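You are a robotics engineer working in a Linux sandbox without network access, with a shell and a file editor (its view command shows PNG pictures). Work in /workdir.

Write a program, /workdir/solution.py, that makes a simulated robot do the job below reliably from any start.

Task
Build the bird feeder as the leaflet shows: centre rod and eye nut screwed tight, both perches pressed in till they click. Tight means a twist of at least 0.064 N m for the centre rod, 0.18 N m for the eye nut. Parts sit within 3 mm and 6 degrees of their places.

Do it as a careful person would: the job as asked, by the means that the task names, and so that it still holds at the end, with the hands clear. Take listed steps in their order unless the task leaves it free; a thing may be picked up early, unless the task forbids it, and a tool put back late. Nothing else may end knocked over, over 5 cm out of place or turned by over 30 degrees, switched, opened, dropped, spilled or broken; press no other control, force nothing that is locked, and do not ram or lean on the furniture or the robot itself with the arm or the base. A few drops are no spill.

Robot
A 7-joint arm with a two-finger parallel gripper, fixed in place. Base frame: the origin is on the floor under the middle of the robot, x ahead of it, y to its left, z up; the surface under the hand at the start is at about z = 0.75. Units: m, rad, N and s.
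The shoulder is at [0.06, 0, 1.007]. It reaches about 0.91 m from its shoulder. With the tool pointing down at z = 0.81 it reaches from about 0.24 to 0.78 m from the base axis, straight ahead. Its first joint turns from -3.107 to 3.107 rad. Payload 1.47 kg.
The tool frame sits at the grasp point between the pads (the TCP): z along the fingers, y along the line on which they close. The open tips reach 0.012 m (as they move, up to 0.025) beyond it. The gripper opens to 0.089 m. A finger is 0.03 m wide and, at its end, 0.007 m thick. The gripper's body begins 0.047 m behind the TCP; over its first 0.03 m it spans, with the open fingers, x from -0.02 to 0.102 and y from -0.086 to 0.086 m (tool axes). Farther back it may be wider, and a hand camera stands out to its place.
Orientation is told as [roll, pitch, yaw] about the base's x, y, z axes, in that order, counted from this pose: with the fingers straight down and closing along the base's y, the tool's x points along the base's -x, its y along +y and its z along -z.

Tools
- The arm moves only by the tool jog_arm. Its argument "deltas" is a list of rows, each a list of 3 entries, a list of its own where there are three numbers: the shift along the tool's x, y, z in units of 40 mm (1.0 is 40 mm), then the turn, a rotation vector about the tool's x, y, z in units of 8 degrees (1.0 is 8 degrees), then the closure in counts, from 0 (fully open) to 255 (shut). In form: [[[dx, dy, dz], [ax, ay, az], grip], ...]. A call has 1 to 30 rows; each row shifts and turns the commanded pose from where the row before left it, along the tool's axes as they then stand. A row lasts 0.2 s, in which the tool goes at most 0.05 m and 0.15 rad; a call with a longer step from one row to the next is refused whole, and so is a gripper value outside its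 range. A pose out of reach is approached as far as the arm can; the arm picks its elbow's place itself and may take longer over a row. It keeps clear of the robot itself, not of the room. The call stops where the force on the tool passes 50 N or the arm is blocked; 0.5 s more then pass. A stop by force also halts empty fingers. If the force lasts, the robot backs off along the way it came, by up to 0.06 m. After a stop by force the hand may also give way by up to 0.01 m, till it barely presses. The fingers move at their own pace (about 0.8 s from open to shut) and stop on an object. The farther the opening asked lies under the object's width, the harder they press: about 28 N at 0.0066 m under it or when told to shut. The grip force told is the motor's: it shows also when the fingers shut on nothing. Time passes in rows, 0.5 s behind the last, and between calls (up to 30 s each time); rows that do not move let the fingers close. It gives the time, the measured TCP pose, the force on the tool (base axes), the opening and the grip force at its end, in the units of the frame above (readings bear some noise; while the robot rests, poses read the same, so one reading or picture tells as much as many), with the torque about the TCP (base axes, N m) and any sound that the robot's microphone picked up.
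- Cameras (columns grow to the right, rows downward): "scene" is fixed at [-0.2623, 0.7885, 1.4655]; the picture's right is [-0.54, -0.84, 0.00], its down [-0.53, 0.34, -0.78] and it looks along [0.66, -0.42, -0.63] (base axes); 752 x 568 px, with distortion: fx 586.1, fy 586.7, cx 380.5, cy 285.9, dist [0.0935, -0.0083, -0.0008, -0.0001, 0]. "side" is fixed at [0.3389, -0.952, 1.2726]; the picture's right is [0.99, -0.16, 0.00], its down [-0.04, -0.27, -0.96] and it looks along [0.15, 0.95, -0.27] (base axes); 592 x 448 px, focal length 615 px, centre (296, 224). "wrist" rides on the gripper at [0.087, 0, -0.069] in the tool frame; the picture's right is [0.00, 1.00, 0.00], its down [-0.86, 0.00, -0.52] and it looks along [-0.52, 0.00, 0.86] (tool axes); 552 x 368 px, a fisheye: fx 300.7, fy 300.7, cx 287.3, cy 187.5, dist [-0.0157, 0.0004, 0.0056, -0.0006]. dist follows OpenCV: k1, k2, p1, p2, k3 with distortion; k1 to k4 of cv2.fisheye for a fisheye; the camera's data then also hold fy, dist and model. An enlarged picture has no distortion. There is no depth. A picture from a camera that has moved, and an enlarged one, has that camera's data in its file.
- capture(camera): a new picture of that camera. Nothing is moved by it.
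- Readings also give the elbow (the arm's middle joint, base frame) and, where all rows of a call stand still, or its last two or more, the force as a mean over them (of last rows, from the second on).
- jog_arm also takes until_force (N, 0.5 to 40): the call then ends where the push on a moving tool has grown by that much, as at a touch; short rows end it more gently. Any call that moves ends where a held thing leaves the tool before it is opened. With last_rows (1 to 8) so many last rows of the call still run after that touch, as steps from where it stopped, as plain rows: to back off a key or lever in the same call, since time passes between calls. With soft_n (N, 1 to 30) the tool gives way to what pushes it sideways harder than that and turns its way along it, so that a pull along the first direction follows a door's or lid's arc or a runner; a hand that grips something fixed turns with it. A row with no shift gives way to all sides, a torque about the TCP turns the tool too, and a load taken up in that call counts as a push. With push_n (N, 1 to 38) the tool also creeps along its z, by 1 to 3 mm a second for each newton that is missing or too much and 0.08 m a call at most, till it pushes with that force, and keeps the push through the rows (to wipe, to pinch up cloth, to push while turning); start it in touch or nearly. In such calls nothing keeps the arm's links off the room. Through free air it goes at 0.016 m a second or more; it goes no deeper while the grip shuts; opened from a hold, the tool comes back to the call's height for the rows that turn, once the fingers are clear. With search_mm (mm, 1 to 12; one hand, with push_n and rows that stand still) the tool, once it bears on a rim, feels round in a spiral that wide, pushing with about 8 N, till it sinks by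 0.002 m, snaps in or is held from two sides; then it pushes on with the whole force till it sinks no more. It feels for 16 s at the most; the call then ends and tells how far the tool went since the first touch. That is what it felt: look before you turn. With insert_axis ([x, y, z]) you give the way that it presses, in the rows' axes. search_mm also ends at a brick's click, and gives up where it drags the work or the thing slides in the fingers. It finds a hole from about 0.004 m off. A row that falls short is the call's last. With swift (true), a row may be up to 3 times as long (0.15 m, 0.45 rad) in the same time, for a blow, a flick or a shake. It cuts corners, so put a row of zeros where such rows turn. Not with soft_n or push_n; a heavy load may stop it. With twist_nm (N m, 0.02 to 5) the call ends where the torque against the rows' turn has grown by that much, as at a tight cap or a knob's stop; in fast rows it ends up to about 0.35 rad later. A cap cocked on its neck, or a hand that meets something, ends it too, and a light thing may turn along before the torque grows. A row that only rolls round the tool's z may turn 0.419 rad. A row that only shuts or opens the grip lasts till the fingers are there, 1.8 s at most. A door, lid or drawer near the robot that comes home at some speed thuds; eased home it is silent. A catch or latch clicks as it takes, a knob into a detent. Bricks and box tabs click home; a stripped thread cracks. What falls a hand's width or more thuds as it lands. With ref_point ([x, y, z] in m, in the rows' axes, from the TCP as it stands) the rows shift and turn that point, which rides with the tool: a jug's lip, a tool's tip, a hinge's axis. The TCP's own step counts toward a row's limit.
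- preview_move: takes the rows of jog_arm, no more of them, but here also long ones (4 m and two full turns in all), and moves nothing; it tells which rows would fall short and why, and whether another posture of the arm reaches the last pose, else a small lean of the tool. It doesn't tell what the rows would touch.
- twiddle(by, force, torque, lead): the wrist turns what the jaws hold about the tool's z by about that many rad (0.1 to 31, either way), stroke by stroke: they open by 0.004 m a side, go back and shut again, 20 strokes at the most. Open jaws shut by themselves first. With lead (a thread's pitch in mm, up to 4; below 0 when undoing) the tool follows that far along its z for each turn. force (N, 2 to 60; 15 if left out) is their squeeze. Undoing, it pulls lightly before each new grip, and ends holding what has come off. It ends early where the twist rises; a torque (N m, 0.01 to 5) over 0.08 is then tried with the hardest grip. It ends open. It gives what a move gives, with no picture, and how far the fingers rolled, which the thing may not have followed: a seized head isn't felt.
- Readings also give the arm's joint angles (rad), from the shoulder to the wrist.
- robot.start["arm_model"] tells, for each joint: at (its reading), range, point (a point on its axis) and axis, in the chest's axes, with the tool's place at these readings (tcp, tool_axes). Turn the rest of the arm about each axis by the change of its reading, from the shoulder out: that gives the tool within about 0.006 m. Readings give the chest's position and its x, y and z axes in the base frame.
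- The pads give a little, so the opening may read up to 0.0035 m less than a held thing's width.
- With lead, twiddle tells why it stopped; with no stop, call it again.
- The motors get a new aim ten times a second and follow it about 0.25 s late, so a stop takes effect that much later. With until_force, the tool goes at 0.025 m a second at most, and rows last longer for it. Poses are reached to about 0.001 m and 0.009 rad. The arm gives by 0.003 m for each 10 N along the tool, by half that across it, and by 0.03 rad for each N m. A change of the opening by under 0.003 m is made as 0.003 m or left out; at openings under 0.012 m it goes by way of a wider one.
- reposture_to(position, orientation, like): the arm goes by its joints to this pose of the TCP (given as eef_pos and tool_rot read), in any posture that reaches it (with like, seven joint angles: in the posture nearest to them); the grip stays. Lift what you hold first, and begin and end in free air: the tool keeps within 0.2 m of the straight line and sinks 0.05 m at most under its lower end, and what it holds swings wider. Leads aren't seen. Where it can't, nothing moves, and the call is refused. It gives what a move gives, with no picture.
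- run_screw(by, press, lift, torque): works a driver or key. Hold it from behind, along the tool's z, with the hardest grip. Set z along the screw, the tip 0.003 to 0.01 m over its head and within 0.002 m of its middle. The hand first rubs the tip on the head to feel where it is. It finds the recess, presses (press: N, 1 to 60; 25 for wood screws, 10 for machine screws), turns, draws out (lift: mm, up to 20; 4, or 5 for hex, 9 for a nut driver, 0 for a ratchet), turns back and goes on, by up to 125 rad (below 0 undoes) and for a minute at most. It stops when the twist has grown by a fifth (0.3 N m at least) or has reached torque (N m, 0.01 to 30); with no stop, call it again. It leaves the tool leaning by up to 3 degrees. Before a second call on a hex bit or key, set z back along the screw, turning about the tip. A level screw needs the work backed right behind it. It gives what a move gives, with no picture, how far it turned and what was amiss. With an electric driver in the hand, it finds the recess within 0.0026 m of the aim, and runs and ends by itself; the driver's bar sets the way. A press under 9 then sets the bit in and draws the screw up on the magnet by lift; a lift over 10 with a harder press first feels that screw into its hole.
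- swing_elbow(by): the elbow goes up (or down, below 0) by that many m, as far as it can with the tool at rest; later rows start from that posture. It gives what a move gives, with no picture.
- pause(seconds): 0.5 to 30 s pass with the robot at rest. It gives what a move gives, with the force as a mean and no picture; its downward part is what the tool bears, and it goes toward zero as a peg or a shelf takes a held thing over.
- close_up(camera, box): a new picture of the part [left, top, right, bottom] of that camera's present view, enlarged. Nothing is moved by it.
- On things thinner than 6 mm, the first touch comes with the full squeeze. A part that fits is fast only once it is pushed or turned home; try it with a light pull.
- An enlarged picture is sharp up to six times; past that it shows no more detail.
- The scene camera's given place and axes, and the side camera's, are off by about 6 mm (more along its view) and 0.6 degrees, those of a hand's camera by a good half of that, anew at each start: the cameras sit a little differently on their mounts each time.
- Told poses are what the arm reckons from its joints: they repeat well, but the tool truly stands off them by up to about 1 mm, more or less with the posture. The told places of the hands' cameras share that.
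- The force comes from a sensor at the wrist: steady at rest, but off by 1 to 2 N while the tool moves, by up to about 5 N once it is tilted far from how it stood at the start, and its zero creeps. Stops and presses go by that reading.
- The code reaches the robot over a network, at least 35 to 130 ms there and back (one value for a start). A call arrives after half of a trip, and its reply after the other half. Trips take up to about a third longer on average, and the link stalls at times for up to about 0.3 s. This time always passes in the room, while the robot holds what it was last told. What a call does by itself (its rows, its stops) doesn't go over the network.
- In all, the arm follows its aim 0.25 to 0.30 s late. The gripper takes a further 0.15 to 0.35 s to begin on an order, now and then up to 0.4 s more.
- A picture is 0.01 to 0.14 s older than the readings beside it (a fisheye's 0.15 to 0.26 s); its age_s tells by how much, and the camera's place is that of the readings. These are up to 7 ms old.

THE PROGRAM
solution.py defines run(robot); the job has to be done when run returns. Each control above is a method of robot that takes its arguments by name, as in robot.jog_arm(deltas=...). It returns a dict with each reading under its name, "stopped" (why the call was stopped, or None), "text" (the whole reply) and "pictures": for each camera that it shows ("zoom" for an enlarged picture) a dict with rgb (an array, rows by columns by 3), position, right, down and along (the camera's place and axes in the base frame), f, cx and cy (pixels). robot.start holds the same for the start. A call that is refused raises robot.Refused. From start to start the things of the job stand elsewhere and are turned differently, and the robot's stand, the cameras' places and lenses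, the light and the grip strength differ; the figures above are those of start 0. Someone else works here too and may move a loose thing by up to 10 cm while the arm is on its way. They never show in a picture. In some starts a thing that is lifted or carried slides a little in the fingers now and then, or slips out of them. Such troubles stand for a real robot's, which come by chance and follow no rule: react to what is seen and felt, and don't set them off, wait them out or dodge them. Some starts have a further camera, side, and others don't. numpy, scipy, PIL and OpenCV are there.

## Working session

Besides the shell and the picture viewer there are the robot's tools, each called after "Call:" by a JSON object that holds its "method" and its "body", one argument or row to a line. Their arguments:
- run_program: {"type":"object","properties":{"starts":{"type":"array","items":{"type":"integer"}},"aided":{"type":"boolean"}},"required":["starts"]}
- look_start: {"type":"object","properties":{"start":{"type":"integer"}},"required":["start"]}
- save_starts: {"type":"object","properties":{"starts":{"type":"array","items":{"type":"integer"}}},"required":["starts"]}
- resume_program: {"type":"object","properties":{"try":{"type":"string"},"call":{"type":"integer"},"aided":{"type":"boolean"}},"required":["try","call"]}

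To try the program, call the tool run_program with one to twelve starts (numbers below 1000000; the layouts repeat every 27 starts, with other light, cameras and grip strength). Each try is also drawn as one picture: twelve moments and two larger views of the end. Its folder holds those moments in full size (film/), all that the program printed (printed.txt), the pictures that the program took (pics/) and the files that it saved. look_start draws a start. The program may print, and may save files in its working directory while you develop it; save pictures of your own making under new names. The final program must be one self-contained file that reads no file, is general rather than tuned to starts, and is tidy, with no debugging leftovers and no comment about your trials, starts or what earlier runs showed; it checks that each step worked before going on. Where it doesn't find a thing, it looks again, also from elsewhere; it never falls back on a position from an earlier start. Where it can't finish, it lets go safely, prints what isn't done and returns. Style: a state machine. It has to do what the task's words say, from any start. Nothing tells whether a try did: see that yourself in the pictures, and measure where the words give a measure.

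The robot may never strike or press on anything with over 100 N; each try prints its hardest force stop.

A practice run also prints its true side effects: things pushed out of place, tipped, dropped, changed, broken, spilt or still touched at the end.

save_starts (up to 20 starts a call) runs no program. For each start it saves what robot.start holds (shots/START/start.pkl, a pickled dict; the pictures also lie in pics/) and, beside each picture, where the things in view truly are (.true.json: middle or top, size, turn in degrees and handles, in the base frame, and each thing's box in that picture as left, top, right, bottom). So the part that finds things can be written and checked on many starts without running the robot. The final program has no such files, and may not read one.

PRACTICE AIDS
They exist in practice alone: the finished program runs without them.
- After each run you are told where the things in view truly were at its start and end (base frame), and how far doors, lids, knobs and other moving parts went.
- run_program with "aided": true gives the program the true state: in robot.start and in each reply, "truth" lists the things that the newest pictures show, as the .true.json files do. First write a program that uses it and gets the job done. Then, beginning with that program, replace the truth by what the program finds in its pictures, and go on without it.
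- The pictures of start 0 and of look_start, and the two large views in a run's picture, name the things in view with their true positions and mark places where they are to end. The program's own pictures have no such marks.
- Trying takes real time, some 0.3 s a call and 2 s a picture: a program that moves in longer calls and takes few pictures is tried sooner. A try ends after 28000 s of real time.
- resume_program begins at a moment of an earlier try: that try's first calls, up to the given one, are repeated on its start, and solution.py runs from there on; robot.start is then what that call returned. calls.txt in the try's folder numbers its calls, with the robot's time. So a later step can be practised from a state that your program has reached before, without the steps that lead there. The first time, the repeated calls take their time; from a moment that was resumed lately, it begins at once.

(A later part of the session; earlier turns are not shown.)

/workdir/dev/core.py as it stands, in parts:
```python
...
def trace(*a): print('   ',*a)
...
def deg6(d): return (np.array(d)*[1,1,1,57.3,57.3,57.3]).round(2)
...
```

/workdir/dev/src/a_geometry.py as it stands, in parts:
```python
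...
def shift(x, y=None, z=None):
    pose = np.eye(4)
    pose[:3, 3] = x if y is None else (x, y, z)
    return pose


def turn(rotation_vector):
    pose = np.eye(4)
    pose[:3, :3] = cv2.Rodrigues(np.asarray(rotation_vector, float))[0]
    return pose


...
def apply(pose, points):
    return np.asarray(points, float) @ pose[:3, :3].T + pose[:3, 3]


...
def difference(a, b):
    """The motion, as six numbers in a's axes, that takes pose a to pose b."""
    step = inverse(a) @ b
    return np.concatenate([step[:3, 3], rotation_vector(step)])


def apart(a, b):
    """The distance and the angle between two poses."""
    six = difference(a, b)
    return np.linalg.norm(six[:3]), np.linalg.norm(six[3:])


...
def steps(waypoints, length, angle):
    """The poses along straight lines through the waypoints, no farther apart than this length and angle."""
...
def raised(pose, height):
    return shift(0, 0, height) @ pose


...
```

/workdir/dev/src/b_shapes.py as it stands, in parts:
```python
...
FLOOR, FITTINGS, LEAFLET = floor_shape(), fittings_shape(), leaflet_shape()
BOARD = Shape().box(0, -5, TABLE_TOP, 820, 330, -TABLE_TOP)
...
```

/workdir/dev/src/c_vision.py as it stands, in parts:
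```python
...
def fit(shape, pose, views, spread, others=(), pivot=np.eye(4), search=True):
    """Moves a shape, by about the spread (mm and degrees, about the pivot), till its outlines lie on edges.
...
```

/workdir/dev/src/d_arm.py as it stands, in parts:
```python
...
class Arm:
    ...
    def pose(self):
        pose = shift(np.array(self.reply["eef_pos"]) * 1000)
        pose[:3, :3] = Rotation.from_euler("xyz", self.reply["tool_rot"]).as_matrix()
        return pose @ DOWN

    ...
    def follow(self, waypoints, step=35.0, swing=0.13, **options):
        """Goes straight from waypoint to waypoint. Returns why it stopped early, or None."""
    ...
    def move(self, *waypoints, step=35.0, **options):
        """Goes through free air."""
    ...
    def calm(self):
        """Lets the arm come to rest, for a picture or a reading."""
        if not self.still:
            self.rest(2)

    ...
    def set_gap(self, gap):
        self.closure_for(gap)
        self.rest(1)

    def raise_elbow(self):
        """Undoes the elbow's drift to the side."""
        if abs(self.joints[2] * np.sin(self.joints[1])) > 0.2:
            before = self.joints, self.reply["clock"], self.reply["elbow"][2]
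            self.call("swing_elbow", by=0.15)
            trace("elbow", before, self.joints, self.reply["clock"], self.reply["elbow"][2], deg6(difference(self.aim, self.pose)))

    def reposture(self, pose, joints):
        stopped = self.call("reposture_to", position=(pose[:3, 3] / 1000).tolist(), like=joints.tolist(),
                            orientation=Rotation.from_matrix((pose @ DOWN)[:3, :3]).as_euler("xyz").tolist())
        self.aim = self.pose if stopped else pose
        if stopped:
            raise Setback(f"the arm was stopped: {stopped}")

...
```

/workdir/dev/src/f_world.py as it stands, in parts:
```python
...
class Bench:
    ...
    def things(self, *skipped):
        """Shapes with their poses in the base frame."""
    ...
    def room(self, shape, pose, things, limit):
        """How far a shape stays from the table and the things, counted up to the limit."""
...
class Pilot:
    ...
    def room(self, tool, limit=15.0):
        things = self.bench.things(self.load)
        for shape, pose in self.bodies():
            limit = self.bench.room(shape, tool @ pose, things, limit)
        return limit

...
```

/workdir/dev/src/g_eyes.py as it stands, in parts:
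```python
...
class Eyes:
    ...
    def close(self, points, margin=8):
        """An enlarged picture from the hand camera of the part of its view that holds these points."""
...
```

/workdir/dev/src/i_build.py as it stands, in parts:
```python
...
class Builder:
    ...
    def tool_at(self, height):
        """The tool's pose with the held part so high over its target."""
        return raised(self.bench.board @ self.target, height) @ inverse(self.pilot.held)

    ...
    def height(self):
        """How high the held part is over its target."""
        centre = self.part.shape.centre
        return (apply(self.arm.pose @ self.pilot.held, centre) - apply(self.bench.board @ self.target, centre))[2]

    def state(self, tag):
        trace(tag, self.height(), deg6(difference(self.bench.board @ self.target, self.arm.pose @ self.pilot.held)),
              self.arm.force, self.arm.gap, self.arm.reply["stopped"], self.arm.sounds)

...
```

```bash
cd /workdir/dev; cat src/e_find.py src/f_world.py src/g_eyes.py src/h_plan.py
```

```text
# ----------------------------------------------------------------------------------------------
# Finding things
# ----------------------------------------------------------------------------------------------
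def find_floor(views, height):
    """The pose of the board, from the wooden rectangle of the feeder floor, or None."""
    cell = 4.0
    xs, ys = np.meshgrid(np.arange(-100, 1000, cell), np.arange(-900, 900, cell))
    grid = np.stack([xs, ys, np.full_like(xs, height + FLOOR_TOP)], -1)
    offsets = np.stack(np.meshgrid(*[np.arange(-48, 49) * cell] * 2), -1)
    best = Sighting(None, 0.7, 0)
    for view in views:
        wood = cv2.remap(view.tint("wood"), view.project(grid).astype(np.float32), None, cv2.INTER_LINEAR)
        peaks = []
        for yaw in rad(np.arange(0, 180, 5)):
            outside = (np.abs(offsets @ turn(Z * yaw)[:2, :2]) - (120, 95)).max(-1)
            stencil = (outside < 0) - 0.7 * ((outside > 5) & (outside < 35))
            match = cv2.filter2D(wood, -1, stencil.astype(np.float32))
            row, column = np.unravel_index(match.argmax(), match.shape)
            peaks.append((match.max(), yaw, xs[row, column], ys[row, column]))
        _, yaw, x, y = max(peaks)
        seen = fit(FLOOR, shift(x, y, height) @ turn(Z * yaw), [view], (12, 12, 5, 0.3, 0.3, 4))
        if seen.share > best.share and view.shows(view.project(apply(seen.pose, FLOOR.corners))).mean() > 0.6:
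            best = seen
    return best.pose


def find_leaflet(views, board, others):
    """The pose of the leaflet in the board's frame, from its white border, or None."""
    left, right, _, top_left = np.array(LEAFLET.lines)[:, 0]
    along, up, shares = unit(right - left), unit(top_left - left), np.linspace(0.03, 0.97, 12)[:, None]
    border = np.concatenate([left + shares * (right - left), left + shares * (top_left - left),
                             right + shares * (top_left - left)])
    inward = np.repeat([up, along, -along], len(shares), axis=0)
    x, y, yaw = np.mgrid[-280:281:10, 150:421:6, -30:31:3].reshape(3, -1, 1)
    cos, sin = np.cos(rad(yaw)), np.sin(rad(yaw))

    def whiteness(view, points):
        points = np.stack([x + cos * points[:, 0] - sin * points[:, 1], y + sin * points[:, 0] + cos * points[:, 1],
                           0 * x + points[:, 2] + TABLE_TOP], -1)
        return np.log(view.colours(apply(board, points)).min(-1) + 20)

    contrast = sum(np.nan_to_num(np.clip(whiteness(view, border + 7 * inward) - whiteness(view, border - 7 * inward),
                                         -0.7, 0.7)).mean(1) for view in views)
    best = contrast.argmax()
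    guess = board @ shift(x[best, 0], y[best, 0], TABLE_TOP) @ turn(Z * rad(yaw[best, 0]))
    seen = fit(LEAFLET, guess, views, (12, 12, 2, 1, 0.3, 3), others)
    return inverse(board) @ seen.pose if contrast[best] > 0.12 * len(views) and seen.share > 0.3 else None


class Hunt:
    """Looks in pictures for a sort of part, among the pixels of its colour that nothing known accounts for."""

    def __init__(self, kind, views, bench, *skipped):
        self.kind, self.views, self.bench = kind, views, bench
        self.others = bench.things(*skipped)
        alike = [part.shape for part in bench.parts if part.kind.colour == kind.colour] + [LEAFLET]
        alike += {"wood": [FLOOR], "grey": [FITTINGS]}.get(kind.colour, [])
        self.maps = []
        for view in views:
            view = view.reduced(min(1.0, 700 / view.focal))
            tint = cv2.morphologyEx(view.tint(kind.colour), cv2.MORPH_CLOSE, np.ones((3, 3), np.uint8))
            view.tones = np.dstack([0.15 * cv2.GaussianBlur(tint, (0, 0), 1.0)] * 3)
            evidence = 2 * tint - 1
            for shape, pose in [*self.others, *view.blockers]:
                if shape in alike or shape not in (BOARD, FLOOR, FITTINGS):
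                    covered = cv2.dilate(view.silhouette(shape, pose), np.ones((5, 5), np.uint8)) > 0
                    evidence[covered & ((evidence < 0) | (shape in alike))] = 0
            self.maps.append((view, evidence))

    def leads(self):
        """Places on the bench where a patch of the colour is seen, each with the map that shows it best."""
        size = np.sort(np.ptp(self.kind.shape.bounds, axis=0))
        found = []
        for index, (view, evidence) in enumerate(self.maps):
            patches = cv2.morphologyEx((evidence > 0.2).astype(np.uint8), cv2.MORPH_CLOSE, np.ones((3, 3), np.uint8))
            _, _, stats, centres = cv2.connectedComponentsWithStats(patches)
            for area, centre in zip(stats[1:, cv2.CC_STAT_AREA], centres[1:]):
                point = view.on_level(centre, self.bench.level + size[0] / 2)
                way = point - view.eye
                area = area * (np.linalg.norm(way) / view.focal) ** 2 * (unit(way) @ view.pose[:3, 2]) ** 3
                if area > 0.2 * size[0] * size[2] and self.bench.holds(point):
                    found.append((min(area / (size[0] * size[2]), 1) * -way[2] / (way @ way), point, index))
        leads = []
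        for _, point, index in sorted(found, key=lambda lead: -lead[0]):
            if sum(np.linalg.norm(point - other) < 20 + size[2] / 4 for other, _ in leads) < 2:
                leads.append((point, index))
        return leads[:8]

    def stencil(self, view, pose):
        """The silhouette, weighed against a band round it."""
        inside = view.silhouette(self.kind.shape, pose)
        width = int(5 * view.focal / np.linalg.norm(pose[:3, 3] - view.eye)) + 1
        band = cv2.dilate(inside, np.ones((2 * width + 1,) * 2, np.uint8)) - inside
        return inside, band

    def match(self, pose):
        """How well a pose accounts for the colour: 1 at best."""
        gain, weight = 0.0, 1e-6
        for view, evidence in self.maps:
            inside, band = self.stencil(view, pose)
            gain += (evidence * inside).sum() - (np.maximum(evidence, 0) * band).sum()
            weight += (0.2 * inside + 0.8 * (evidence != 0) * inside).sum()
        return gain / weight

    def guesses(self, point, index):
        """Resting poses at a lead, each slid to where it covers most of the colour."""
        view, evidence = self.maps[index]
        shape = self.kind.shape
        reach = int((15 + 0.25 * np.ptp(shape.bounds, axis=0).max()) * view.focal / np.linalg.norm(point - view.eye))
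        padded = np.pad(evidence, reach)
        for rest in self.kind.rests:
            guesses = []
            for turned in self.kind.headings(rest, 24):
                centre = apply(turned, shape.centre)
                pose = shift(point[0] - centre[0], point[1] - centre[1], self.bench.ground(point)) @ turned
                inside, band = self.stencil(view, pose)
                left, top, width, height = cv2.boundingRect(inside + band)
                if width:
                    window = padded[top:top + height + 2 * reach, left:left + width + 2 * reach]
                    inside, band = (mask[top:top + height, left:left + width].astype(np.float32) for mask in (inside, band))
                    gain = (cv2.matchTemplate(window, inside, cv2.TM_CCORR)
                            - cv2.matchTemplate(np.maximum(window, 0), band, cv2.TM_CCORR))
                    _, best, _, offset = cv2.minMaxLoc(gain)
                    centre = apply(pose, shape.centre)
                    moved = view.on_level(view.project(centre) + offset - reach, centre[2])
                    guesses.append((best, shift(moved - centre) @ pose))
            chosen = []
            for _, pose in sorted(guesses, key=lambda guess: -guess[0]):
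                if len(chosen) < 2 and all(apart(pose, other)[1] > 0.9 for other in chosen):
                    chosen.append(pose)
            yield from chosen

    def fitted(self, pose, views, spread):
        shape = self.kind.shape
        centre = apply(pose, shape.centre)
        views = [view for view in views if view.shows(view.project(centre))]
        return fit(shape, pose, views, spread, self.others, inverse(pose) @ shift(centre))

    def best(self, near=None, extra=()):
        """The likeliest pose of such a part, near a point if one is given, or None."""
        leads = [lead for lead in self.leads() if near is None or np.linalg.norm(lead[0] - near) < 130]
        guesses = sorted((pose for lead in leads for pose in self.guesses(*lead)), key=lambda pose: -self.match(pose))
        guesses = [*extra, *guesses[:6]]
        patches = [view for view, _ in self.maps]
        for keep, spread in ((4, (5, 5, 8, 12, 12, 10)), (3, (3, 3, 5, 12, 12, 6))):
            moved = [self.fitted(pose, patches, spread).pose for pose in guesses]
            guesses = [max(pair, key=self.match) for pair in zip(guesses, moved)]
            guesses = sorted(guesses, key=lambda pose: -self.match(pose))[:keep]
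        sightings = [self.fitted(pose, self.views, (1.5, 1.5, 2, 3, 3, 3)) for pose in [*guesses, *extra]]
        merits = [self.match(seen.pose) * seen.share for seen in sightings]
        if max(merits, default=0) < 0.1:
            return None
        seen = sightings[np.argmax(merits)]
        rivals = [self.fitted(seen.pose @ flip, self.views, (1, 1, 1, 2, 2, 2)) for flip in self.kind.flips]
        seen = max([seen, *rivals], key=lambda rival: (rival.share - 0.45) * rival.length)
        self.dbg = (float(round(max(merits), 2)), float(round(seen.share, 2)), len(leads))
        return seen.pose


# ----------------------------------------------------------------------------------------------
# The bench, and ways across it
# ----------------------------------------------------------------------------------------------
class Bench:
    """What is known of the things before the robot."""

    HEIGHT = 762.0

    def __init__(self):
        self.board = None
        self.leaflet = None
        self.parts = kit()

    def pose(self, part):
        return self.board @ part.pose

    def note(self, part, pose):
        part.pose = inverse(self.board) @ pose

    def things(self, *skipped):
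        """Shapes with their poses in the base frame."""
        if self.board is None:
            return []
        things = [(shape, self.board) for shape in (BOARD, FLOOR, FITTINGS) if shape not in skipped]
        things += [(part.shape, self.pose(part)) for part in self.parts
                   if part.pose is not None and part not in skipped]
        return things + ([] if self.leaflet is None else [(LEAFLET, self.board @ self.leaflet)])

    @property
    def level(self):
        return self.HEIGHT if self.board is None else self.board[2, 3]

    def holds(self, point):
        """Whether a point lies on the board or so near it that a part may be there."""
        x, y, _ = apply(inverse(self.board), point)
        return abs(x) < 560 and -260 < y < 340

    def ground(self, point):
        """The height of the surface under a point."""
        x, y, _ = apply(inverse(self.board), point)
        top = FLOOR_TOP if abs(x) < 120 and abs(y) < 95 else 0 if abs(x) < 410 and abs(y + 5) < 165 else TABLE_TOP
        return self.level + top

    def room(self, shape, pose, things, limit):
        """How far a shape stays from the table and the things, counted up to the limit."""
        limit = min(limit, apply(pose, shape.corners)[:, 2].min() - self.level - TABLE_TOP)
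        back = inverse(pose)
        for other, place in things:
            if limit <= 0:
                break
            limit = shape.room(other, back @ place, limit)
        return limit


class Pilot:
    """Takes the hand, and what it holds, across the bench."""

    CRUISE = 175.0

    def __init__(self, arm, bench):
        self.arm, self.bench = arm, bench
        self.load, self.held = None, None

    def bodies(self):
        """The shapes that ride with the tool, with their poses in its frame."""
        bodies = [(hand_shape(round(self.arm.gap)), np.eye(4))]
        return bodies + ([] if self.load is None else [(self.load.shape, self.held)])

    def room(self, tool, limit=15.0):
        things = self.bench.things(self.load)
        for shape, pose in self.bodies():
            limit = self.bench.room(shape, tool @ pose, things, limit)
        return limit

    def is_free(self, way):
        """Whether a way keeps its distance from all things, but for near its ends."""
        poses = np.array(steps(way, 12.0, 0.12))
        gone = np.cumsum([0] + [np.dot(apart(a, b), (1, 100)) for a, b in itertools.pairwise(poses)])
        first, last = self.room(poses[0]) - 1, self.room(poses[-1]) - 1
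        needs = np.minimum(12.0, np.minimum(first + 0.08 * gone, last + 0.08 * (gone[-1] - gone)))
        return all(self.room(pose, need + 0.1) >= need for pose, need in zip(poses, needs) if need > 0)

    def overhead(self, pose, clearance):
        """A pose above this one with all that the arm carries so high over the board, if the arm reaches it."""
        lowest = min(apply(pose @ place, shape.corners)[:, 2].min() for shape, place in self.bodies())
        lift = self.bench.level + clearance - lowest
        while lift > 0 and self.arm.kinematics.solve(raised(pose, lift)) is None:
            lift -= 15
        return raised(pose, max(lift, 0))

    def ways(self, start, goal):
        distance, angle = apart(start, goal)
        if np.linalg.norm((goal - start)[:2, 3]) < 50 and angle < 0.5:
            yield [goal]
        across = self.arm.route(start, goal)
        for clearance in (self.CRUISE, self.CRUISE + 60):
            yield [self.overhead(pose, clearance) for pose in [start, *across]] + [goal]
        middle = shift(np.append(400 * unit((start + goal)[:2, 3]), self.bench.level + 300))
        for turned in (start, goal):
            middle[:3, :3] = turned[:3, :3]
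            if self.arm.kinematics.solve(middle) is not None:
                across = self.arm.route(start, middle) + self.arm.route(middle, goal)
                yield [self.overhead(pose, self.CRUISE) for pose in [start, *across]] + [goal]

    def travel(self, goal):
        start = self.arm.aim
        for way in self.ways(start, goal):
            if self.is_free([start, *way]):
                self.arm.move(*way)
                return self.arm.raise_elbow()
        raise Setback("there is no free way")


# ----------------------------------------------------------------------------------------------
# The cameras
# ----------------------------------------------------------------------------------------------
class Eyes:
    """Takes pictures with the hand camera, whose true place on its mount it works out, and with the fixed ones."""

    def __init__(self, robot, arm, bench, pilot):
        self.robot, self.arm, self.bench, self.pilot = robot, arm, bench, pilot
        self.lens = robot.start["pictures"]["wrist"]
        self.mount = inverse(arm.pose) @ View(self.lens).pose
        self.correction = np.eye(4)
        self.fixed = [name for name in robot.start["pictures"] if name != "wrist"]

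    def hand_view(self, picture):
        fingers = Shape()
        fingers.solids = hand_shape(round(self.arm.gap)).solids[:12]
        return View(picture, self.correction, [(fingers, self.arm.pose)])

    def wide(self):
        self.arm.calm()
        return self.hand_view(self.robot.capture(camera="wrist")["pictures"]["wrist"])

    def close(self, points, margin=8):
        """An enlarged picture from the hand camera of the part of its view that holds these points."""
        self.arm.calm()
        local = apply(inverse(self.arm.pose @ self.mount), points)
        sideways = np.linalg.norm(local[:, :2], axis=1, keepdims=True) + 1e-9
        pixels = local[:, :2] / sideways * np.arctan2(sideways, local[:, 2:]) * self.lens["f"]
        pixels += (self.lens["cx"], self.lens["cy"])
        size = np.array(self.lens["rgb"].shape[1::-1])
        low, high = np.clip([pixels.min(0) - margin, pixels.max(0) + margin], 0, size)
        half = np.maximum((high - low) / 2, 46)
        middle = np.clip((low + high) / 2, half, size - half)
        box = np.concatenate([middle - half, middle + half]).round().astype(int).tolist()
        return self.hand_view(self.robot.close_up(camera="wrist", box=box)["pictures"]["zoom"])

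    def from_the_room(self):
        """New pictures from the fixed cameras, set right by the floor where it is known."""
        views = [View(self.robot.capture(camera=name)["pictures"][name]) for name in self.fixed]
        for view in views if self.bench.board is not None else ():
            others = [(hand_shape(round(self.arm.gap)), self.arm.pose), *self.bench.things(FLOOR)]
            seen, score, _ = fit(FLOOR, self.bench.board, [view], (14, 14, 8, 0.5, 0.5, 0.7), others)
            if score > 0.6:
                view.pose = self.bench.board @ inverse(seen) @ view.pose
        return views

    def standpoint(self, target, distance, azimuth, slant):
        """The tool's pose with the camera looking at a target, towards an azimuth and so far off the vertical."""
        along = np.array([np.cos(azimuth) * np.sin(slant), np.sin(azimuth) * np.sin(slant), -np.cos(slant)])
        down = np.array([np.cos(azimuth) * np.cos(slant), np.sin(azimuth) * np.cos(slant), np.sin(slant)])
        return frame(target - distance * along, down, along) @ inverse(self.mount)

    def go_to_see(self, target, distance, azimuth, slant):
        """Brings the camera before a target, as near to the wanted direction as the arm can. Says whether it could."""
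        choices = itertools.product((0, 15, -15, 30, -30, 50, -50, 75, -75, 110, -110, 180), (0, -15, 15, 30), (0, 60))
        for veer, dip, back in sorted(choices, key=lambda c: abs(c[0]) + 1.5 * abs(c[1]) + 0.5 * c[2]):
            tool = self.standpoint(target, distance + back, azimuth + rad(veer), slant + rad(dip))
            if self.arm.kinematics.solve(tool) is not None and self.pilot.room(tool, 25) >= 25:
                self.pilot.travel(tool)
                return True
        return False

    def calibrate(self, views, board):
        """Fits the board's pose and the camera's place on its mount to pictures of the floor from all round."""
        spread = np.array([30, 30, 30, 0.002, 0.002, 0.1, 5, 5, 8, 0.015, 0.015, 0.015])
        start = board
        sights = [fit(FLOOR, board, [view], (12, 12, 10, 1, 1, 1.5)) for view in views]
        sights = [(view, inverse(view.pose) @ seen) for view, (seen, score, _) in zip(views, sights) if score > 0.6]
        if len(sights) < 3:
            raise Setback("the floor is not seen well enough")
        marks = FLOOR.corners[FLOOR.corners[:, 2] > 1]

        def misses(guess):
            errors = []
            for view, seen in sights:
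                expected = apply(inverse(view.told @ motion(guess[6:])) @ start @ motion(guess[:6]), marks)
                found = apply(seen, marks)
                errors.append(300 * (expected[:, :2] / expected[:, 2:] - found[:, :2] / found[:, 2:]).ravel() / 0.3)
            return np.concatenate([*errors, guess / spread])

        best = least_squares(misses, np.zeros(12), x_scale=spread, loss="soft_l1").x
        self.correction = motion(best[6:])
        for view in views:
            view.pose = view.told @ self.correction
        return start @ motion(best[:6]), np.abs(misses(best)[:-12]).mean() * 0.3


# ----------------------------------------------------------------------------------------------
# Choosing grips
# ----------------------------------------------------------------------------------------------
Stance = collections.namedtuple("Stance", "cost pose opening")
Plan = collections.namedtuple("Plan", "cost grip take put final")


class Planner:
    """Chooses how to take a part and how to set it down, within reach and clear of all things."""

    STEEPEST = rad(68)

    def __init__(self, arm, bench):
        self.arm, self.bench = arm, bench

    def stance(self, part, grip, pose, margins, rise, bound=np.inf):
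        """The best of the equal poses of a part for this grip, with the opening for it, or None.

        The open fingers keep one of the margins from the part, and the hand can rise so far straight up.
        """
        things = self.bench.things(part)
        choices = []
        for twin in part.kind.twins:
            tool = pose @ twin @ grip.pose
            lean = angle_between(tool[:3, 2], -Z)
            if lean < self.STEEPEST:
                choices.append(((lean / rad(35)) ** 2 + 1.5 * max(-tool[2, 0], 0), pose @ twin, tool))
        best = None
        for cost, turned, tool in sorted(choices, key=lambda choice: choice[0]):
            if cost >= bound - 0.02:
                break
            for margin in margins:
                opening = min(round(grip.width + 2 * margin), int(WIDE_OPEN))
                room = 8.0
                for height in np.arange(0, rise + 1, 12):
                    room = self.bench.room(hand_shape(opening), raised(tool, height), things, room)
                    if room < 0.4:
                        break
                total = cost + 1.5 / room - 1.5 / 8 + 4 / margin - 4 / margins[0] if room >= 0.4 else np.inf
                if total < bound:
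                    total += self.strain(tool, rise)
                if total < bound:
                    best, bound = Stance(total, turned, opening), total
                if room > 4:
                    break
        return best

    def strain(self, tool, rise):
        """The cost of a pose for the arm: without bounds where it is out of reach."""
        low = self.arm.kinematics.solve(tool)
        high = None if low is None else self.arm.kinematics.solve(raised(tool, rise), low)
        if high is None or abs(high[6] - low[6]) > 1:
            return np.inf
        return 2 * max(0.95 - high[3], 0) + max(abs(low[6]) - 2.5, 0) + 0.3 * max(abs(low[4]) - 0.8, 0)

    def take(self, part, grip, pose, bound=np.inf):
        return self.stance(part, grip, pose, (8, 5, 3), 48, bound)

    def put(self, part, grip, pose, rise, bound=np.inf):
        return self.stance(part, grip, pose, (2,), rise, bound)

    def direct(self, part, pose):
        """The best plan that takes a part from this pose to its place in one grip, or None."""
        best = None
        goal = self.bench.board @ raised(part.place, part.release)
        for grip in sorted(part.kind.grips, key=lambda grip: grip.cost):
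            bound = (np.inf if best is None else best.cost) - grip.cost
            take = self.take(part, grip, pose, bound)
            put = take and self.put(part, grip, goal, part.entry + 20, bound - take.cost)
            if put:
                best = Plan(grip.cost + take.cost + put.cost, grip, take, put, True)
        return best

    def plan(self, part):
        plan = self.direct(part, self.bench.pose(part))
        if plan is None:
            raise Setback("no grip was found")
        return plan
```

```bash
cd /workdir/dev; cat src/i_build.py harness.py mk.py core.py sh.py t8.py
```

```text
# ----------------------------------------------------------------------------------------------
# The job, as a state machine: each state does one step, checks it and names the next state
# ----------------------------------------------------------------------------------------------
def ball(centre, radius):
    return np.concatenate([ring(centre, radius, axis, 8) for axis in (X, Y, Z)])


class Builder:
    def __init__(self, robot):
        self.arm, self.bench = Arm(robot), Bench()
        self.pilot, self.planner = Pilot(self.arm, self.bench), Planner(self.arm, self.bench)
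        self.eyes = Eyes(robot, self.arm, self.bench, self.pilot)
        self.views = [View(picture) for picture in robot.start["pictures"].values()]
        self.part = self.plan = None

    # ---- getting to know the bench ----

    def find_board(self):
        board = find_floor(self.views, self.bench.level)
        self.bench.board = board if board[:3, 1] @ board[:3, 3] > 0 else board @ HALF_TURN
        return self.calibrate

    def calibrate(self):
        board, views = self.bench.board, []
        way_round = 1 if self.arm.joints[6] < 0 else -1
        for azimuth, slant in ((40, 31), (110, 10), (180, 25), (250, 42), (320, 15)):
            if self.eyes.go_to_see(apply(board, FLOOR_TOP * Z), 330, heading(board[:3, 3]) - way_round * rad(azimuth), rad(slant)):
                views.append(self.eyes.close(apply(board, FLOOR.corners), 14))
        self.bench.board, miss = self.eyes.calibrate(views, board)
        trace("miss", miss, deg6(difference(UPRIGHT, self.eyes.correction)))
        return self.survey

    def survey(self):
        bench, views = self.bench, []
        for x in (-330, -110, 110, 330):
            if self.eyes.go_to_see(apply(bench.board, (x, 0, 0)), 380, heading(-bench.board[:3, 1]), 0):
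                views.append(self.eyes.close(apply(bench.board, rectangle(x, 10, 0, 480, 480)), 0))
        bench.leaflet = find_leaflet(views + self.eyes.from_the_room()[:1], bench.board, bench.things())
        for part in sorted(bench.parts, key=lambda part: -np.ptp(part.shape.bounds, axis=0).prod()):
            if part.pose is None:
                hunt = Hunt(part.kind, views, bench)
                pose = hunt.best()
                if pose is not None:
                    bench.note(part, pose)
                    trace(part.name, part.pose[:3, 3], np.degrees(angle_between(part.pose[:3, 2], Z)), hunt.dbg)
                else:
                    trace(part.name, "not found")
        return self.choose

    # ---- one part ----

    def choose(self):
        self.part = next((part for part in self.bench.parts if not part.fitted), None)
        return self.locate if self.part else None

    def look_round(self, part, sides=((0, 10), (80, 38))):
        """Close pictures of a part from above and from one side."""
        pose = self.bench.pose(part)
        centre, radius = apply(pose, part.shape.centre), np.linalg.norm(np.ptp(part.shape.bounds, axis=0)) / 2
        views = []
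        for azimuth, slant in sides:
            if self.eyes.go_to_see(centre, 190 + 1.3 * radius, heading(centre) + rad(140 + azimuth), rad(slant)):
                views.append(self.eyes.close(ball(centre, radius + 8), 4))
        return views

    def locate(self):
        part, bench = self.part, self.bench
        self.views = self.look_round(part)
        pose = bench.pose(part)
        if part.kind in (WEDGE, CUP, ROOF, NUT):
            hunt = Hunt(part.kind, self.views, bench, part)
            seen = hunt.best(pose[:3, 3], [pose])
            if seen is None:
                raise Setback("it is not where it was")
            trace(hunt.dbg)
        else:
            seen, share, _ = fit(part.shape, pose, self.views, (2.5, 2.5, 1, 2, 2, 2), bench.things(part))
            trace(share)
        show(self.views, part.shape, seen, bench.things(part))
        trace("moved", deg6(difference(pose, seen)))
        bench.note(part, seen)
        return self.take

    def take(self):
        part, bench, arm = self.part, self.bench, self.arm
        self.plan = plan = self.planner.plan(part)
        tool = plan.take.pose @ plan.grip.pose
        arm.closure_for(plan.take.opening)
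        self.pilot.travel(raised(tool, 48))
        view = self.eyes.close(apply(plan.take.pose, part.shape.corners), 14)
        level = inverse(plan.take.pose) @ shift(apply(plan.take.pose, part.shape.centre))
        seen = fit(part.shape, plan.take.pose, [view], (2, 2, 0.3, 0.5, 0.5, 2), bench.things(part), level)
        show([view], part.shape, seen.pose, bench.things(part))
        trace("hover", seen.share, deg6(difference(plan.take.pose @ level, seen.pose @ level)))
        if seen.share < 0.3:
            raise Setback("it is not where it was")
        pose = fit(part.shape, plan.take.pose, [view, *self.views], (1, 1, 1, 1, 1, 1), bench.things(part), level,
                   search=False).pose
        tool = pose @ plan.grip.pose
        stopped = arm.follow([raised(tool, 40), tool], step=5, until_force=5)
        if stopped:
            raise Setback(f"the fingers met something: {stopped}")
        arm.adjust(tool)
        arm.set_gap(0)
        trace("gap", arm.gap, arm.force, deg6(difference(tool, arm.pose)))
        if not plan.grip.width - 3.5 < arm.gap < plan.grip.width + 1.5:
            raise Setback("the fingers did not get it")
        self.pilot.load = part
        self.pilot.held = inverse(plan.grip.pose @ motion(difference(tool, arm.pose) * (1, 0, 1, 0, 1, 0)))
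        arm.move(raised(arm.aim, 25), step=6)
        return self.carry

    def carry(self):
        goal = self.plan.put.pose
        self.target = inverse(self.bench.board) @ goal
        self.pilot.travel(self.tool_at(self.part.entry - self.part.release + 15))
        return self.line_up

    def tool_at(self, height):
        """The tool's pose with the held part so high over its target."""
        return raised(self.bench.board @ self.target, height) @ inverse(self.pilot.held)

    def line_up(self):
        part, bench, arm, pilot = self.part, self.bench, self.arm, self.pilot
        arm.calm()
        pose = arm.pose @ pilot.held
        views = [self.eyes.close(apply(pose, part.shape.corners), 10),
                 self.eyes.close(apply(bench.board, FLOOR.corners), 5)]
        seen = fit(part.shape, pose, views[:1], (2, 0.4, 1, 0.4, 2, 0.4), bench.things(part, BOARD), inverse(pilot.held))
        held = inverse(arm.pose) @ seen.pose
        trace("held", seen.share, deg6(difference(UPRIGHT, held @ inverse(pilot.held))))
        pilot.held = held
        others = [*bench.things(part, FLOOR, BOARD), (part.shape, seen.pose)]
        floor = fit(FLOOR, bench.board, views, (1.5, 1.5, 0.5, 0.1, 0.1, 0.3), others)
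        trace("floor", floor.share, deg6(difference(bench.board, floor.pose)))
        show(views[:1], part.shape, seen.pose, bench.things(part, BOARD))
        show(views[1:], FLOOR, floor.pose, others)
        bench.board = floor.pose
        return self.seat

    def height(self):
        """How high the held part is over its target."""
        centre = self.part.shape.centre
        return (apply(self.arm.pose @ self.pilot.held, centre) - apply(self.bench.board @ self.target, centre))[2]

    def state(self, tag):
        trace(tag, self.height(), deg6(difference(self.bench.board @ self.target, self.arm.pose @ self.pilot.held)),
              self.arm.force, self.arm.gap, self.arm.reply["stopped"], self.arm.sounds)

    def seat(self):
        part, arm = self.part, self.arm
        top = self.tool_at(part.entry - part.release + 3)
        arm.move(top, step=8)
        arm.adjust(top)
        self.state("over")
        arm.follow([raised(arm.aim, -(part.entry - part.release + 6))], step=2, until_force=4)
        self.state("down")
        if part.kind is ROD:
            arm.call("twiddle", by=31, force=15, torque=0.1, lead=1.0)
            trace(arm.reply["text"][:900])
            self.state("twiddle")
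            arm.call("twiddle", by=31, force=15, torque=0.1, lead=1.0)
            trace(arm.reply["text"][:900])
            self.state("twiddle")
            arm.aim = arm.pose
        return self.release

    def release(self):
        part, arm = self.part, self.arm
        self.bench.note(part, arm.pose @ self.pilot.held)
        arm.set_gap(self.plan.put.opening)
        self.pilot.load = None
        arm.move(raised(arm.aim, 40), step=8)
        part.pose = part.place
        part.fitted = True
        return self.check

    def check(self):
        part = self.part
        views = self.look_round(part, ((20, 40),))
        seen = fit(part.shape, self.bench.pose(part), views, (0.5, 0.5, 5, 2, 2, 0.5), self.bench.things(part, FLOOR))
        show(views, part.shape, seen.pose, self.bench.things(part, FLOOR))
        trace("check", seen.share, deg6(difference(self.bench.pose(part), seen.pose)))
        return self.choose


# ---------------- development harness ----------------
import base64, io, pickle, zlib, os, traceback
np.set_printoptions(suppress=True, linewidth=200, precision=2)
DEV = {"calls": 0, "n": 0, "robot": None, "log": None, "b": None}
def deg6(d): return (np.array(d) * [1, 1, 1, 57.3, 57.3, 57.3]).round(2)
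def trace(*a):
    f = lambda x: f"{x:.2f}" if isinstance(x, (float, np.floating)) else x
    if DEV["log"] is None: DEV["log"] = open("trace.txt", "w")
    print("   ", *map(f, a), file=DEV["log"], flush=True)
def show(views, shape, pose, others=()):
    for v in views:
        im = v.rgb.copy()
        for u in Probes(shape, pose, v, others, 2).pixels: cv2.circle(im, tuple(int(round(a * 8)) for a in u), 7, (0, 255, 255), -1, cv2.LINE_AA, 3)
        DEV["n"] += 1; cv2.imwrite(f"show_{DEV['calls']:04d}_{DEV['n']:03d}.jpg", im[..., ::-1])
class Proxy:
    def __init__(s, robot): s._r = robot; s.start = robot.start; s.Refused = robot.Refused
    def __getattr__(s, name):
        def call(**k):
            DEV["calls"] += 1
            r = getattr(s._r, name)(**k)
            with open("replies.txt", "a") as f: print(DEV["calls"], name, {a: b for a, b in k.items() if a != "deltas"}, len(k.get("deltas", [])), r["text"][:1500].replace("\n", " | "), file=f)
            return r
        return call
def _named():
    g = globals(); d = {}
    for n, v in list(g.items()):
        if isinstance(v, (Kind, Shape)): d[n] = v
        if isinstance(v, Kind): d[n + ".shape"] = v.shape
    d["robot"] = DEV["robot"]; return d
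class P(pickle.Pickler):
    def persistent_id(s, o):
        if isinstance(o, type) and o.__name__ in globals() and globals()[o.__name__] is o: return "class:" + o.__name__
        return s.ids.get(id(o))
class U(pickle.Unpickler):
    def persistent_load(s, k): return globals()[k[6:]] if k.startswith("class:") else _named()[k]
View.__getstate__ = lambda s: {k: v for k, v in s.__dict__.items() if k not in ("smooth", "tones")}
def _set(s, d):
    s.__dict__.update(d); s.smooth = cv2.GaussianBlur(s.rgb.astype(np.float32), (0, 0), 0.8); s.tones = np.log(s.smooth + 25)
View.__setstate__ = _set
def dump(o):
    f = io.BytesIO(); p = P(f); p.ids = {id(v): k for k, v in _named().items()}; p.dump(o); return zlib.compress(f.getvalue(), 1)
def load(data): return U(io.BytesIO(zlib.decompress(data))).load()
def on_state(b, state):
    name = state.__name__; part = b.part.name if b.part else ""
    trace(f"[{DEV['calls']}] t={b.arm.reply['clock']:.0f} {name} {part}")
    open(f"ck_{DEV['calls']:04d}_{name}.bin", "wb").write(dump((b, name, DEV["calls"])))
    if STOP and eval(STOP): raise SystemExit
def run(robot):
    DEV["robot"] = Proxy(robot)
    if RESUME:
        b, name, DEV["calls"] = load(base64.b64decode(RESUME)); state = getattr(b, START or name)
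        for part, fresh in zip(b.bench.parts, kit()): part.place, part.entry, part.release = fresh.place, fresh.entry, fresh.release
        if "patch" in globals(): patch(b)
    else:
        b = Builder(DEV["robot"]); state = b.find_board
    try:
        if hasattr(b, "work"): b.work(state)
        else:
            while state: on_state(b, state); state = state()
    except SystemExit: pass
    except Exception: trace(traceback.format_exc()[-1200:]); print("CRASH")
    trace("end", b.arm.reply["clock"])
#!/usr/bin/env python
"""mk.py [--resume run:call[:state]] [--stop expr] [--start state] [extra.py ...] -> dev solution.py"""
import argparse,glob,base64,py_compile
ap=argparse.ArgumentParser(); ap.add_argument('--resume'); ap.add_argument('--stop',default=''); ap.add_argument('--start',default=''); ap.add_argument('extra',nargs='*'); a=ap.parse_args()
s=''.join(open(f).read() for f in sorted(glob.glob('/workdir/dev/src/*.py')))+open('/workdir/dev/harness.py').read()+''.join(open(f).read() for f in a.extra)
r=''
if a.resume:
    run,call,*st=a.resume.split(':'); f=sorted(glob.glob(f'/workdir/runs/{run}*/ck_{int(call):04d}_{st[0] if st else "*"}.bin')); print(f); r=base64.b64encode(open(f[0],'rb').read()).decode()
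open('/workdir/solution.py','w').write(s+f'\nSTOP={a.stop!r}\nSTART={a.start!r}\nRESUME={r!r}\n'); py_compile.compile('/workdir/solution.py',doraise=True)
import glob,os
_d=os.path.dirname(os.path.abspath(__file__))
for _f in sorted(glob.glob(_d+'/src/*.py')):
    exec(compile(open(_f).read(),_f,'exec'))
exec(open(_d+'/harness.py').read())
def trace(*a): print('   ',*a)
def show(*a): pass
def ck(run,call,st='*'): return load(open(sorted(glob.glob(f'/workdir/runs/{run}*/ck_{call:04d}_{st}.bin'))[0],'rb').read())[0]
import pickle,json,time,sys
from mont import mont
np.set_printoptions(suppress=True,linewidth=160,precision=2)
def draw(view,items,others=(),k=1,im=None,col=(0,255,255)):
    im=cv2.resize(view.rgb,None,fx=k,fy=k,interpolation=cv2.INTER_CUBIC) if im is None else im
    for sh,T in items:
        pr=Probes(sh,T,view,others,2)
        for u in pr.pixels: cv2.circle(im,tuple(int(round(((a+0.5)*k-0.5)*8)) for a in u),7,col,-1,cv2.LINE_AA,3)
    return im
def truth(i):
    T={}
    for f in glob.glob(f'/workdir/shots/{i%27}/pics/*.true.json'):
        for x in json.load(open(f))['things']: T[(x['name'],tuple(x['centre']))]=x
    return list(T.values())
def trueboard(i):
    t=truth(i); rod=[x for x in t if 'rod' in x['name']][0]; pe=[x for x in t if 'perch' in x['name']][0]
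    B=turn(Z*rad(pe['yaw'])); B[:3,3]=np.array(rod['centre'])*1000-B[:3,:3]@[-175,-105,0]; B[2,3]=762; return B
def startof(i): return pickle.load(open(f'/workdir/shots/{i}/start.pkl','rb'))
def deg6(d): return (np.array(d)*[1,1,1,57.3,57.3,57.3]).round(2)
def pfit(fn,p,obs,psig=2.0,its=4,tsig=(3,3,3,.025,.025,.025)):
    """obs: list of (views, pose)"""
    from scipy.optimize import least_squares
    p=np.array(p,float); Ts=[o[1] for o in obs]; n=len(p)
    for it in range(its):
        data=[]; sh=fn(p); shs=[fn(p+0.01*e) for e in np.eye(n)]
        for k,(o,T) in enumerate(zip(obs,Ts)):
          for v in o[0]:
            pr=Probes(sh,T,v,(),14); of,w=pr.nearest([6,4,2,2,2,2,2,2][it]); eye=apply(inverse(T),v.eye); lines=sh.outline(eye)
            d=lines[:,1]-lines[:,0]; t=np.clip(((pr.points[:,None]-lines[:,0])*d).sum(2)/((d*d).sum(1)+1e-12),0,1)
            idx=np.linalg.norm(lines[:,0]+t[...,None]*d-pr.points[:,None],axis=2).argmin(1); t=t[np.arange(len(idx)),idx][:,None]
            pts=lambda L_:L_[idx,0]*(1-t)+L_[idx,1]*t
            Jp=np.array([((v.project(apply(T,pts(s.outline(eye))))-pr.pixels)*pr.across).sum(1)/0.01 for s in shs]).T
            data.append((k,of,w,pr.slopes,Jp))
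        def res(x):
            return np.concatenate([np.sqrt(w)*(o-J@x[n+6*k:n+6+6*k]-Jp@x[:n]) for (k,o,w,J,Jp) in data]+[x[:n]/psig,x[n:]/np.tile(tsig,len(obs))])
        x=least_squares(res,np.zeros(n+6*len(obs)),loss='cauchy',f_scale=[2,1.5,.7,.7,.7,.7,.7,.7][it]).x
        p=p+x[:n]; Ts=[T@motion(x[n+6*k:n+6+6*k]) for k,T in enumerate(Ts)]
    print(fn.__name__,p.round(2),np.median(abs(res(x))).round(2))
    return p,Ts
"""sh.py run first last [size] [cols] -> /tmp/a.png montage of show_ pictures"""
import sys,glob
from PIL import Image
from mont import mont
fs=[f for r in sys.argv[1].split(',') for f in sorted(glob.glob(f'/workdir/runs/{r}*/show_*.jpg')) if int(sys.argv[2])<=int(f.split('show_')[1][:4])<=int(sys.argv[3])]
size=int(sys.argv[4]) if len(sys.argv)>4 else 400
mont([Image.open(f) for f in fs],int(sys.argv[5]) if len(sys.argv)>5 else 4,'/tmp/a.png',[f.split('show_')[1][:4] for f in fs],size); print(len(fs))
from core import *
class R: pass
def setup(i):
    r=R(); r.start=startof(i); arm=Arm(r); b=Bench(); b.board=trueboard(i); used=[]
    for p in b.parts:
        if p.pose is None:
            t=[x for x in truth(i) if p.name.split()[-1] in x['name'] and x['centre'] not in used][0]; used.append(t['centre'])
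            T=turn(Z*rad(t['yaw']))
            if t['tilt']>60: T=T@(turn(X*rad(t['tilt'])) if p.kind is NUT else turn(Y*rad(t['tilt'])))
            T[:3,3]=np.array(t['centre'])*1000-T[:3,:3]@p.shape.centre; b.note(p,T)
    sv=View(r.start['pictures']['scene']); sv.pose=b.board@inverse(fit(FLOOR,b.board,[sv],(14,14,8,.5,.5,.7)).pose)@sv.pose
    f=f'/tmp/leaf{i}.npy'
    if not os.path.exists(f): np.save(f,find_leaflet([sv],b.board,b.things()))
    b.leaflet=np.load(f)
    return arm,b
def desc(b,plan):
    g=plan.grip.pose; tip=apply(g,(0,0,tip_depth(plan.grip.width)))
    return f'cost {plan.cost:.2f} tip {tip.round(0)} z {g[:3,2].round(2)} camup {g[2,0]:.1f} take {plan.take.cost:.2f}/{plan.take.opening} put {plan.put.cost:.2f} final {plan.final}'
if __name__=='__main__':
  for i in map(int,sys.argv[1:]):
    arm,b=setup(i); pl=Planner(arm,b)
    for p in b.parts:
        t=time.time()
        try: print(i,p.name,desc(b,pl.plan(p)),round(time.time()-t,1))
        except Setback as e: print(i,p.name,e,round(time.time()-t,1))
        p.pose=p.place
```

View /workdir/start0/pics/000_scene.png

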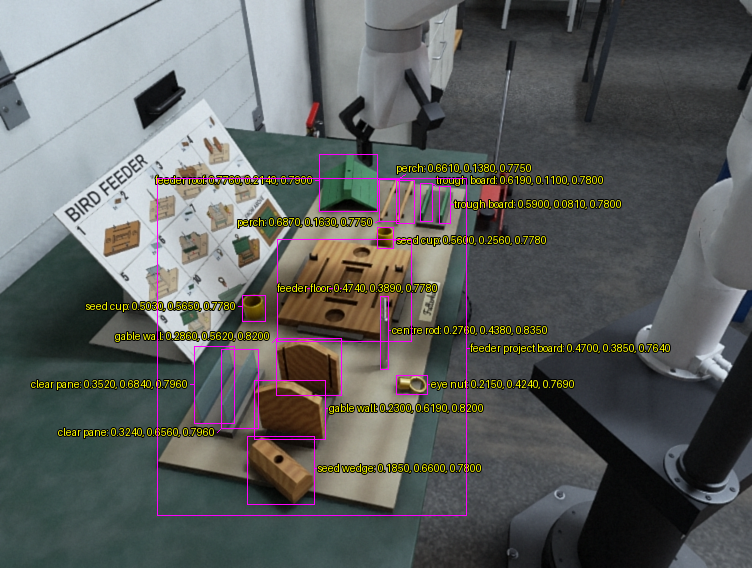

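```bash
cd /workdir/runs; ls; ls 011*; cat 011*/trace.txt | tail -32 | cut -c1-1000; grep twiddle 011*/replies.txt | cut -c1-1600
```

```text
003_start5
004_start0
005_start0
006_start0
007_start0
008_start0
009_start20
010_start0
010_start1
010_start2
011_start0
calls.txt
ck_0000_calibrate.bin
ck_0000_find_board.bin
ck_0012_survey.bin
ck_0023_choose.bin
ck_0023_locate.bin
ck_0027_take.bin
ck_0034_carry.bin
ck_0036_line_up.bin
ck_0039_seat.bin
ck_0049_release.bin
ck_0051_check.bin
film
film.png
pics
printed.txt
replies.txt
show_0027_001.jpg
show_0027_002.jpg
show_0030_003.jpg
show_0039_004.jpg
show_0039_005.jpg
solution.py
trace.txt
tool_rot: [-0.077, 0.011, 0.592]
wrist_force: [0.2, 0.1, 0.3]
mean force: [0.22, -0.25, 0.14]
moment: [-0.02, 0.03, 0.01]
finger_gap: 0.0184
grip_force: 0.0
joint angles: [1.471, 0.593, -0.838, 1.712, 0.408, 1.066, 3.06]
elbow: [0.1181, 0.188, 1.2302]
chest position: [-0.0002, 0.0003, 1.007]
chest axes: [[1.0, 0.0, 0.0], [0.0, 1.0, 0.0], [0.0, 0.0, 1.0]]
fingers rolled: 15.708
strokes: 6
    twiddle 1.94 [ 7.4  -2.71  2.25 -5.6  -0.83 78.34] [ 0.22 -0.25  0.14] 18.40 None 
    [49] t=214 release centre rod
    [51] t=217 check centre rod
    Traceback (most recent call last):
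  File "solution.py", line 1561, in run
    while state: on_state(b, state); state = state()
                                             ~~~~~^^
  File "solution.py", line 1496, in check
    views = self.look_round(part, ((20, 40),))
  File "solution.py", line 1378, in look_round
    if self.eyes.go_to_see(centre, 190 + 1.3 * radius, heading(centre) + rad(140 + azimuth), rad(slant)):
       ~~~~~~~~~~~~~~~~~~~^^^^^^^^^^^^^^^^^^^^^^^^^^^^^^^^^^^^^^^^^^^^^^^^^^^^^^^^^^^^^^^^^^^^^^^^^^^^^^
  File "solution.py", line 1208, in go_to_see
    self.pilot.travel(tool)
    ~~~~~~~~~~~~~~~~~^^^^^^
  File "solution.py", line 1147, in travel
    raise Setback("there is no free way")
<run_path>.Setback: there is no free way

    end 216.60
48 twiddle {'by': 31, 'force': 15, 'torque': 0.1, 'lead': 1.0} 0 clock: 148.5 | eef_pos: [0.4721, 0.3905, 0.8769] | tool_rot: [-0.047, 0.003, 0.604] | wrist_force: [0.2, 0.1, 0.1] | mean force: [0.73, -0.06, 0.02] | moment: [-0.02, 0.04, 0.01] | finger_gap: 0.0192 | grip_force: 0.0 | joint angles: [1.407, 0.545, -0.757, 1.735, 0.372, 1.033, 3.063] | elbow: [0.1259, 0.176, 1.2381] | chest position: [-0.0002, 0.0003, 1.007] | chest axes: [[1.0, 0.0, 0.0], [0.0, 1.0, 0.0], [0.0, 0.0, 1.0]] | fingers rolled: 20.595 | strokes: 7
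49 twiddle {'by': 31, 'force': 15, 'torque': 0.1, 'lead': 1.0} 0 clock: 213.5 | eef_pos: [0.4727, 0.3911, 0.8768] | tool_rot: [-0.077, 0.011, 0.592] | wrist_force: [0.2, 0.1, 0.3] | mean force: [0.22, -0.25, 0.14] | moment: [-0.02, 0.03, 0.01] | finger_gap: 0.0184 | grip_force: 0.0 | joint angles: [1.471, 0.593, -0.838, 1.712, 0.408, 1.066, 3.06] | elbow: [0.1181, 0.188, 1.2302] | chest position: [-0.0002, 0.0003, 1.007] | chest axes: [[1.0, 0.0, 0.0], [0.0, 1.0, 0.0], [0.0, 0.0, 1.0]] | fingers rolled: 15.708 | strokes: 6
```

```bash
cd /workdir/dev; python - <<'E'
import re
p='src/f_world.py'; s=open(p).read()
s=s.replace('''        """Whether a way keeps its distance from all things, but for near its ends."""
        poses = np.array(steps(way, 12.0, 0.12))
        gone = np.cumsum([0] + [np.dot(apart(a, b), (1, 100)) for a, b in itertools.pairwise(poses)])
        first, last = self.room(poses[0]) - 1, self.room(poses[-1]) - 1
        needs = np.minimum(12.0, np.minimum(first + 0.08 * gone, last + 0.08 * (gone[-1] - gone)))
''','''        """Whether a way keeps its distance from all things, but for straight above its ends."""
        poses = steps(way, 12.0, 0.12)
        gone = np.cumsum([0] + [np.linalg.norm((b - a)[:2, 3]) + 100 * apart(a, b)[1]
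                                for a, b in itertools.pairwise(poses)])
        first, last = (min(self.room(pose), 4) - 1.5 for pose in (poses[0], poses[-1]))
        needs = np.minimum(12.0, np.minimum(first + 0.2 * gone, last + 0.2 * (gone[-1] - gone)))
''')
s=s.replace('''                self.arm.move(*way)
                return self.arm.raise_elbow()
''','''                return self.arm.move(*way)
''')
open(p,'w').write(s)
p='src/d_arm.py'; s=open(p).read()
a=s.index('    def raise_elbow'); b=s.index('    def reposture')
s=s[:a]+s[b:]
s=s.replace('''    @property
    def joints(self):''','''    @property
    def twist(self):
        return np.array(self.reply["moment"]) @ self.pose[:3, 2]

    @property
    def joints(self):''')
open(p,'w').write(s)
E
cat > x1.py <<'E'

def line_up(self):
    part, bench, arm, pilot = self.part, self.bench, self.arm, self.pilot
    views = [self.eyes.close(apply(bench.board, FLOOR.corners), 5)]
    others = [*bench.things(part, FLOOR, BOARD), (part.shape, arm.pose @ pilot.held)]
    floor = fit(FLOOR, bench.board, views, (1.5, 1.5, 0.5, 0.1, 0.1, 0.3), others)
    trace("floor", floor.share, deg6(difference(bench.board, floor.pose)))
    bench.board = floor.pose
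    return self.seat
def seat(self):
    part, arm = self.part, self.arm
    top = self.tool_at(part.entry - part.release + 6)
    arm.move(top, step=8); arm.calm()
    self.state("over")
    arm.follow([raised(arm.aim, -20)], step=2, until_force=4)
    self.state("down"); trace(arm.reply["text"], {k: v for k, v in arm.reply.items() if k in ("moment", "wrist_force", "eef_pos", "tool_rot")})
    arm.follow([raised(arm.aim, -1)]); arm.calm(); self.state("press")
    for k in range(12):
        by = min(2.6 - arm.joints[6], 5.2)
        n = int(by / 1.3) + 1
        for j in range(n):
            st = arm.follow(steps([arm.aim, arm.aim @ shift(0, 0, by / n / 6.28) @ turn(Z * by / n)], 5, 0.14)[1:], swing=0.14, twist_nm=0.05)
            trace(k, arm.reply["clock"], arm.joints[[2, 6]], self.height(), arm.force, arm.reply["moment"], st, deg6(difference(arm.aim, arm.pose)), arm.sounds)
            if st: break
        if st:
            trace(arm.reply["text"])
            for j in range(6):
                arm.follow([arm.aim @ turn(Z * 0.04)]); arm.calm(); trace("more", arm.reply["moment"], deg6(difference(arm.aim, arm.pose)), arm.sounds)
                if abs(arm.twist) > 0.11: break
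            break
        arm.set_gap(20)
        back = arm.joints[6] + 2.6
        arm.move(*[arm.aim @ turn(-Z * back * s) for s in (0.25, 0.5, 0.75, 1)], swing=0.4)
        arm.set_gap(0); trace("regrip", arm.force, arm.gap, arm.reply["moment"])
    return self.release
Builder.line_up = line_up; Builder.seat = seat
E
./mk.py --resume 011:36 --stop "name=='choose'" x1.py
```

```text
['/workdir/runs/011_start0/ck_0036_line_up.bin']
```

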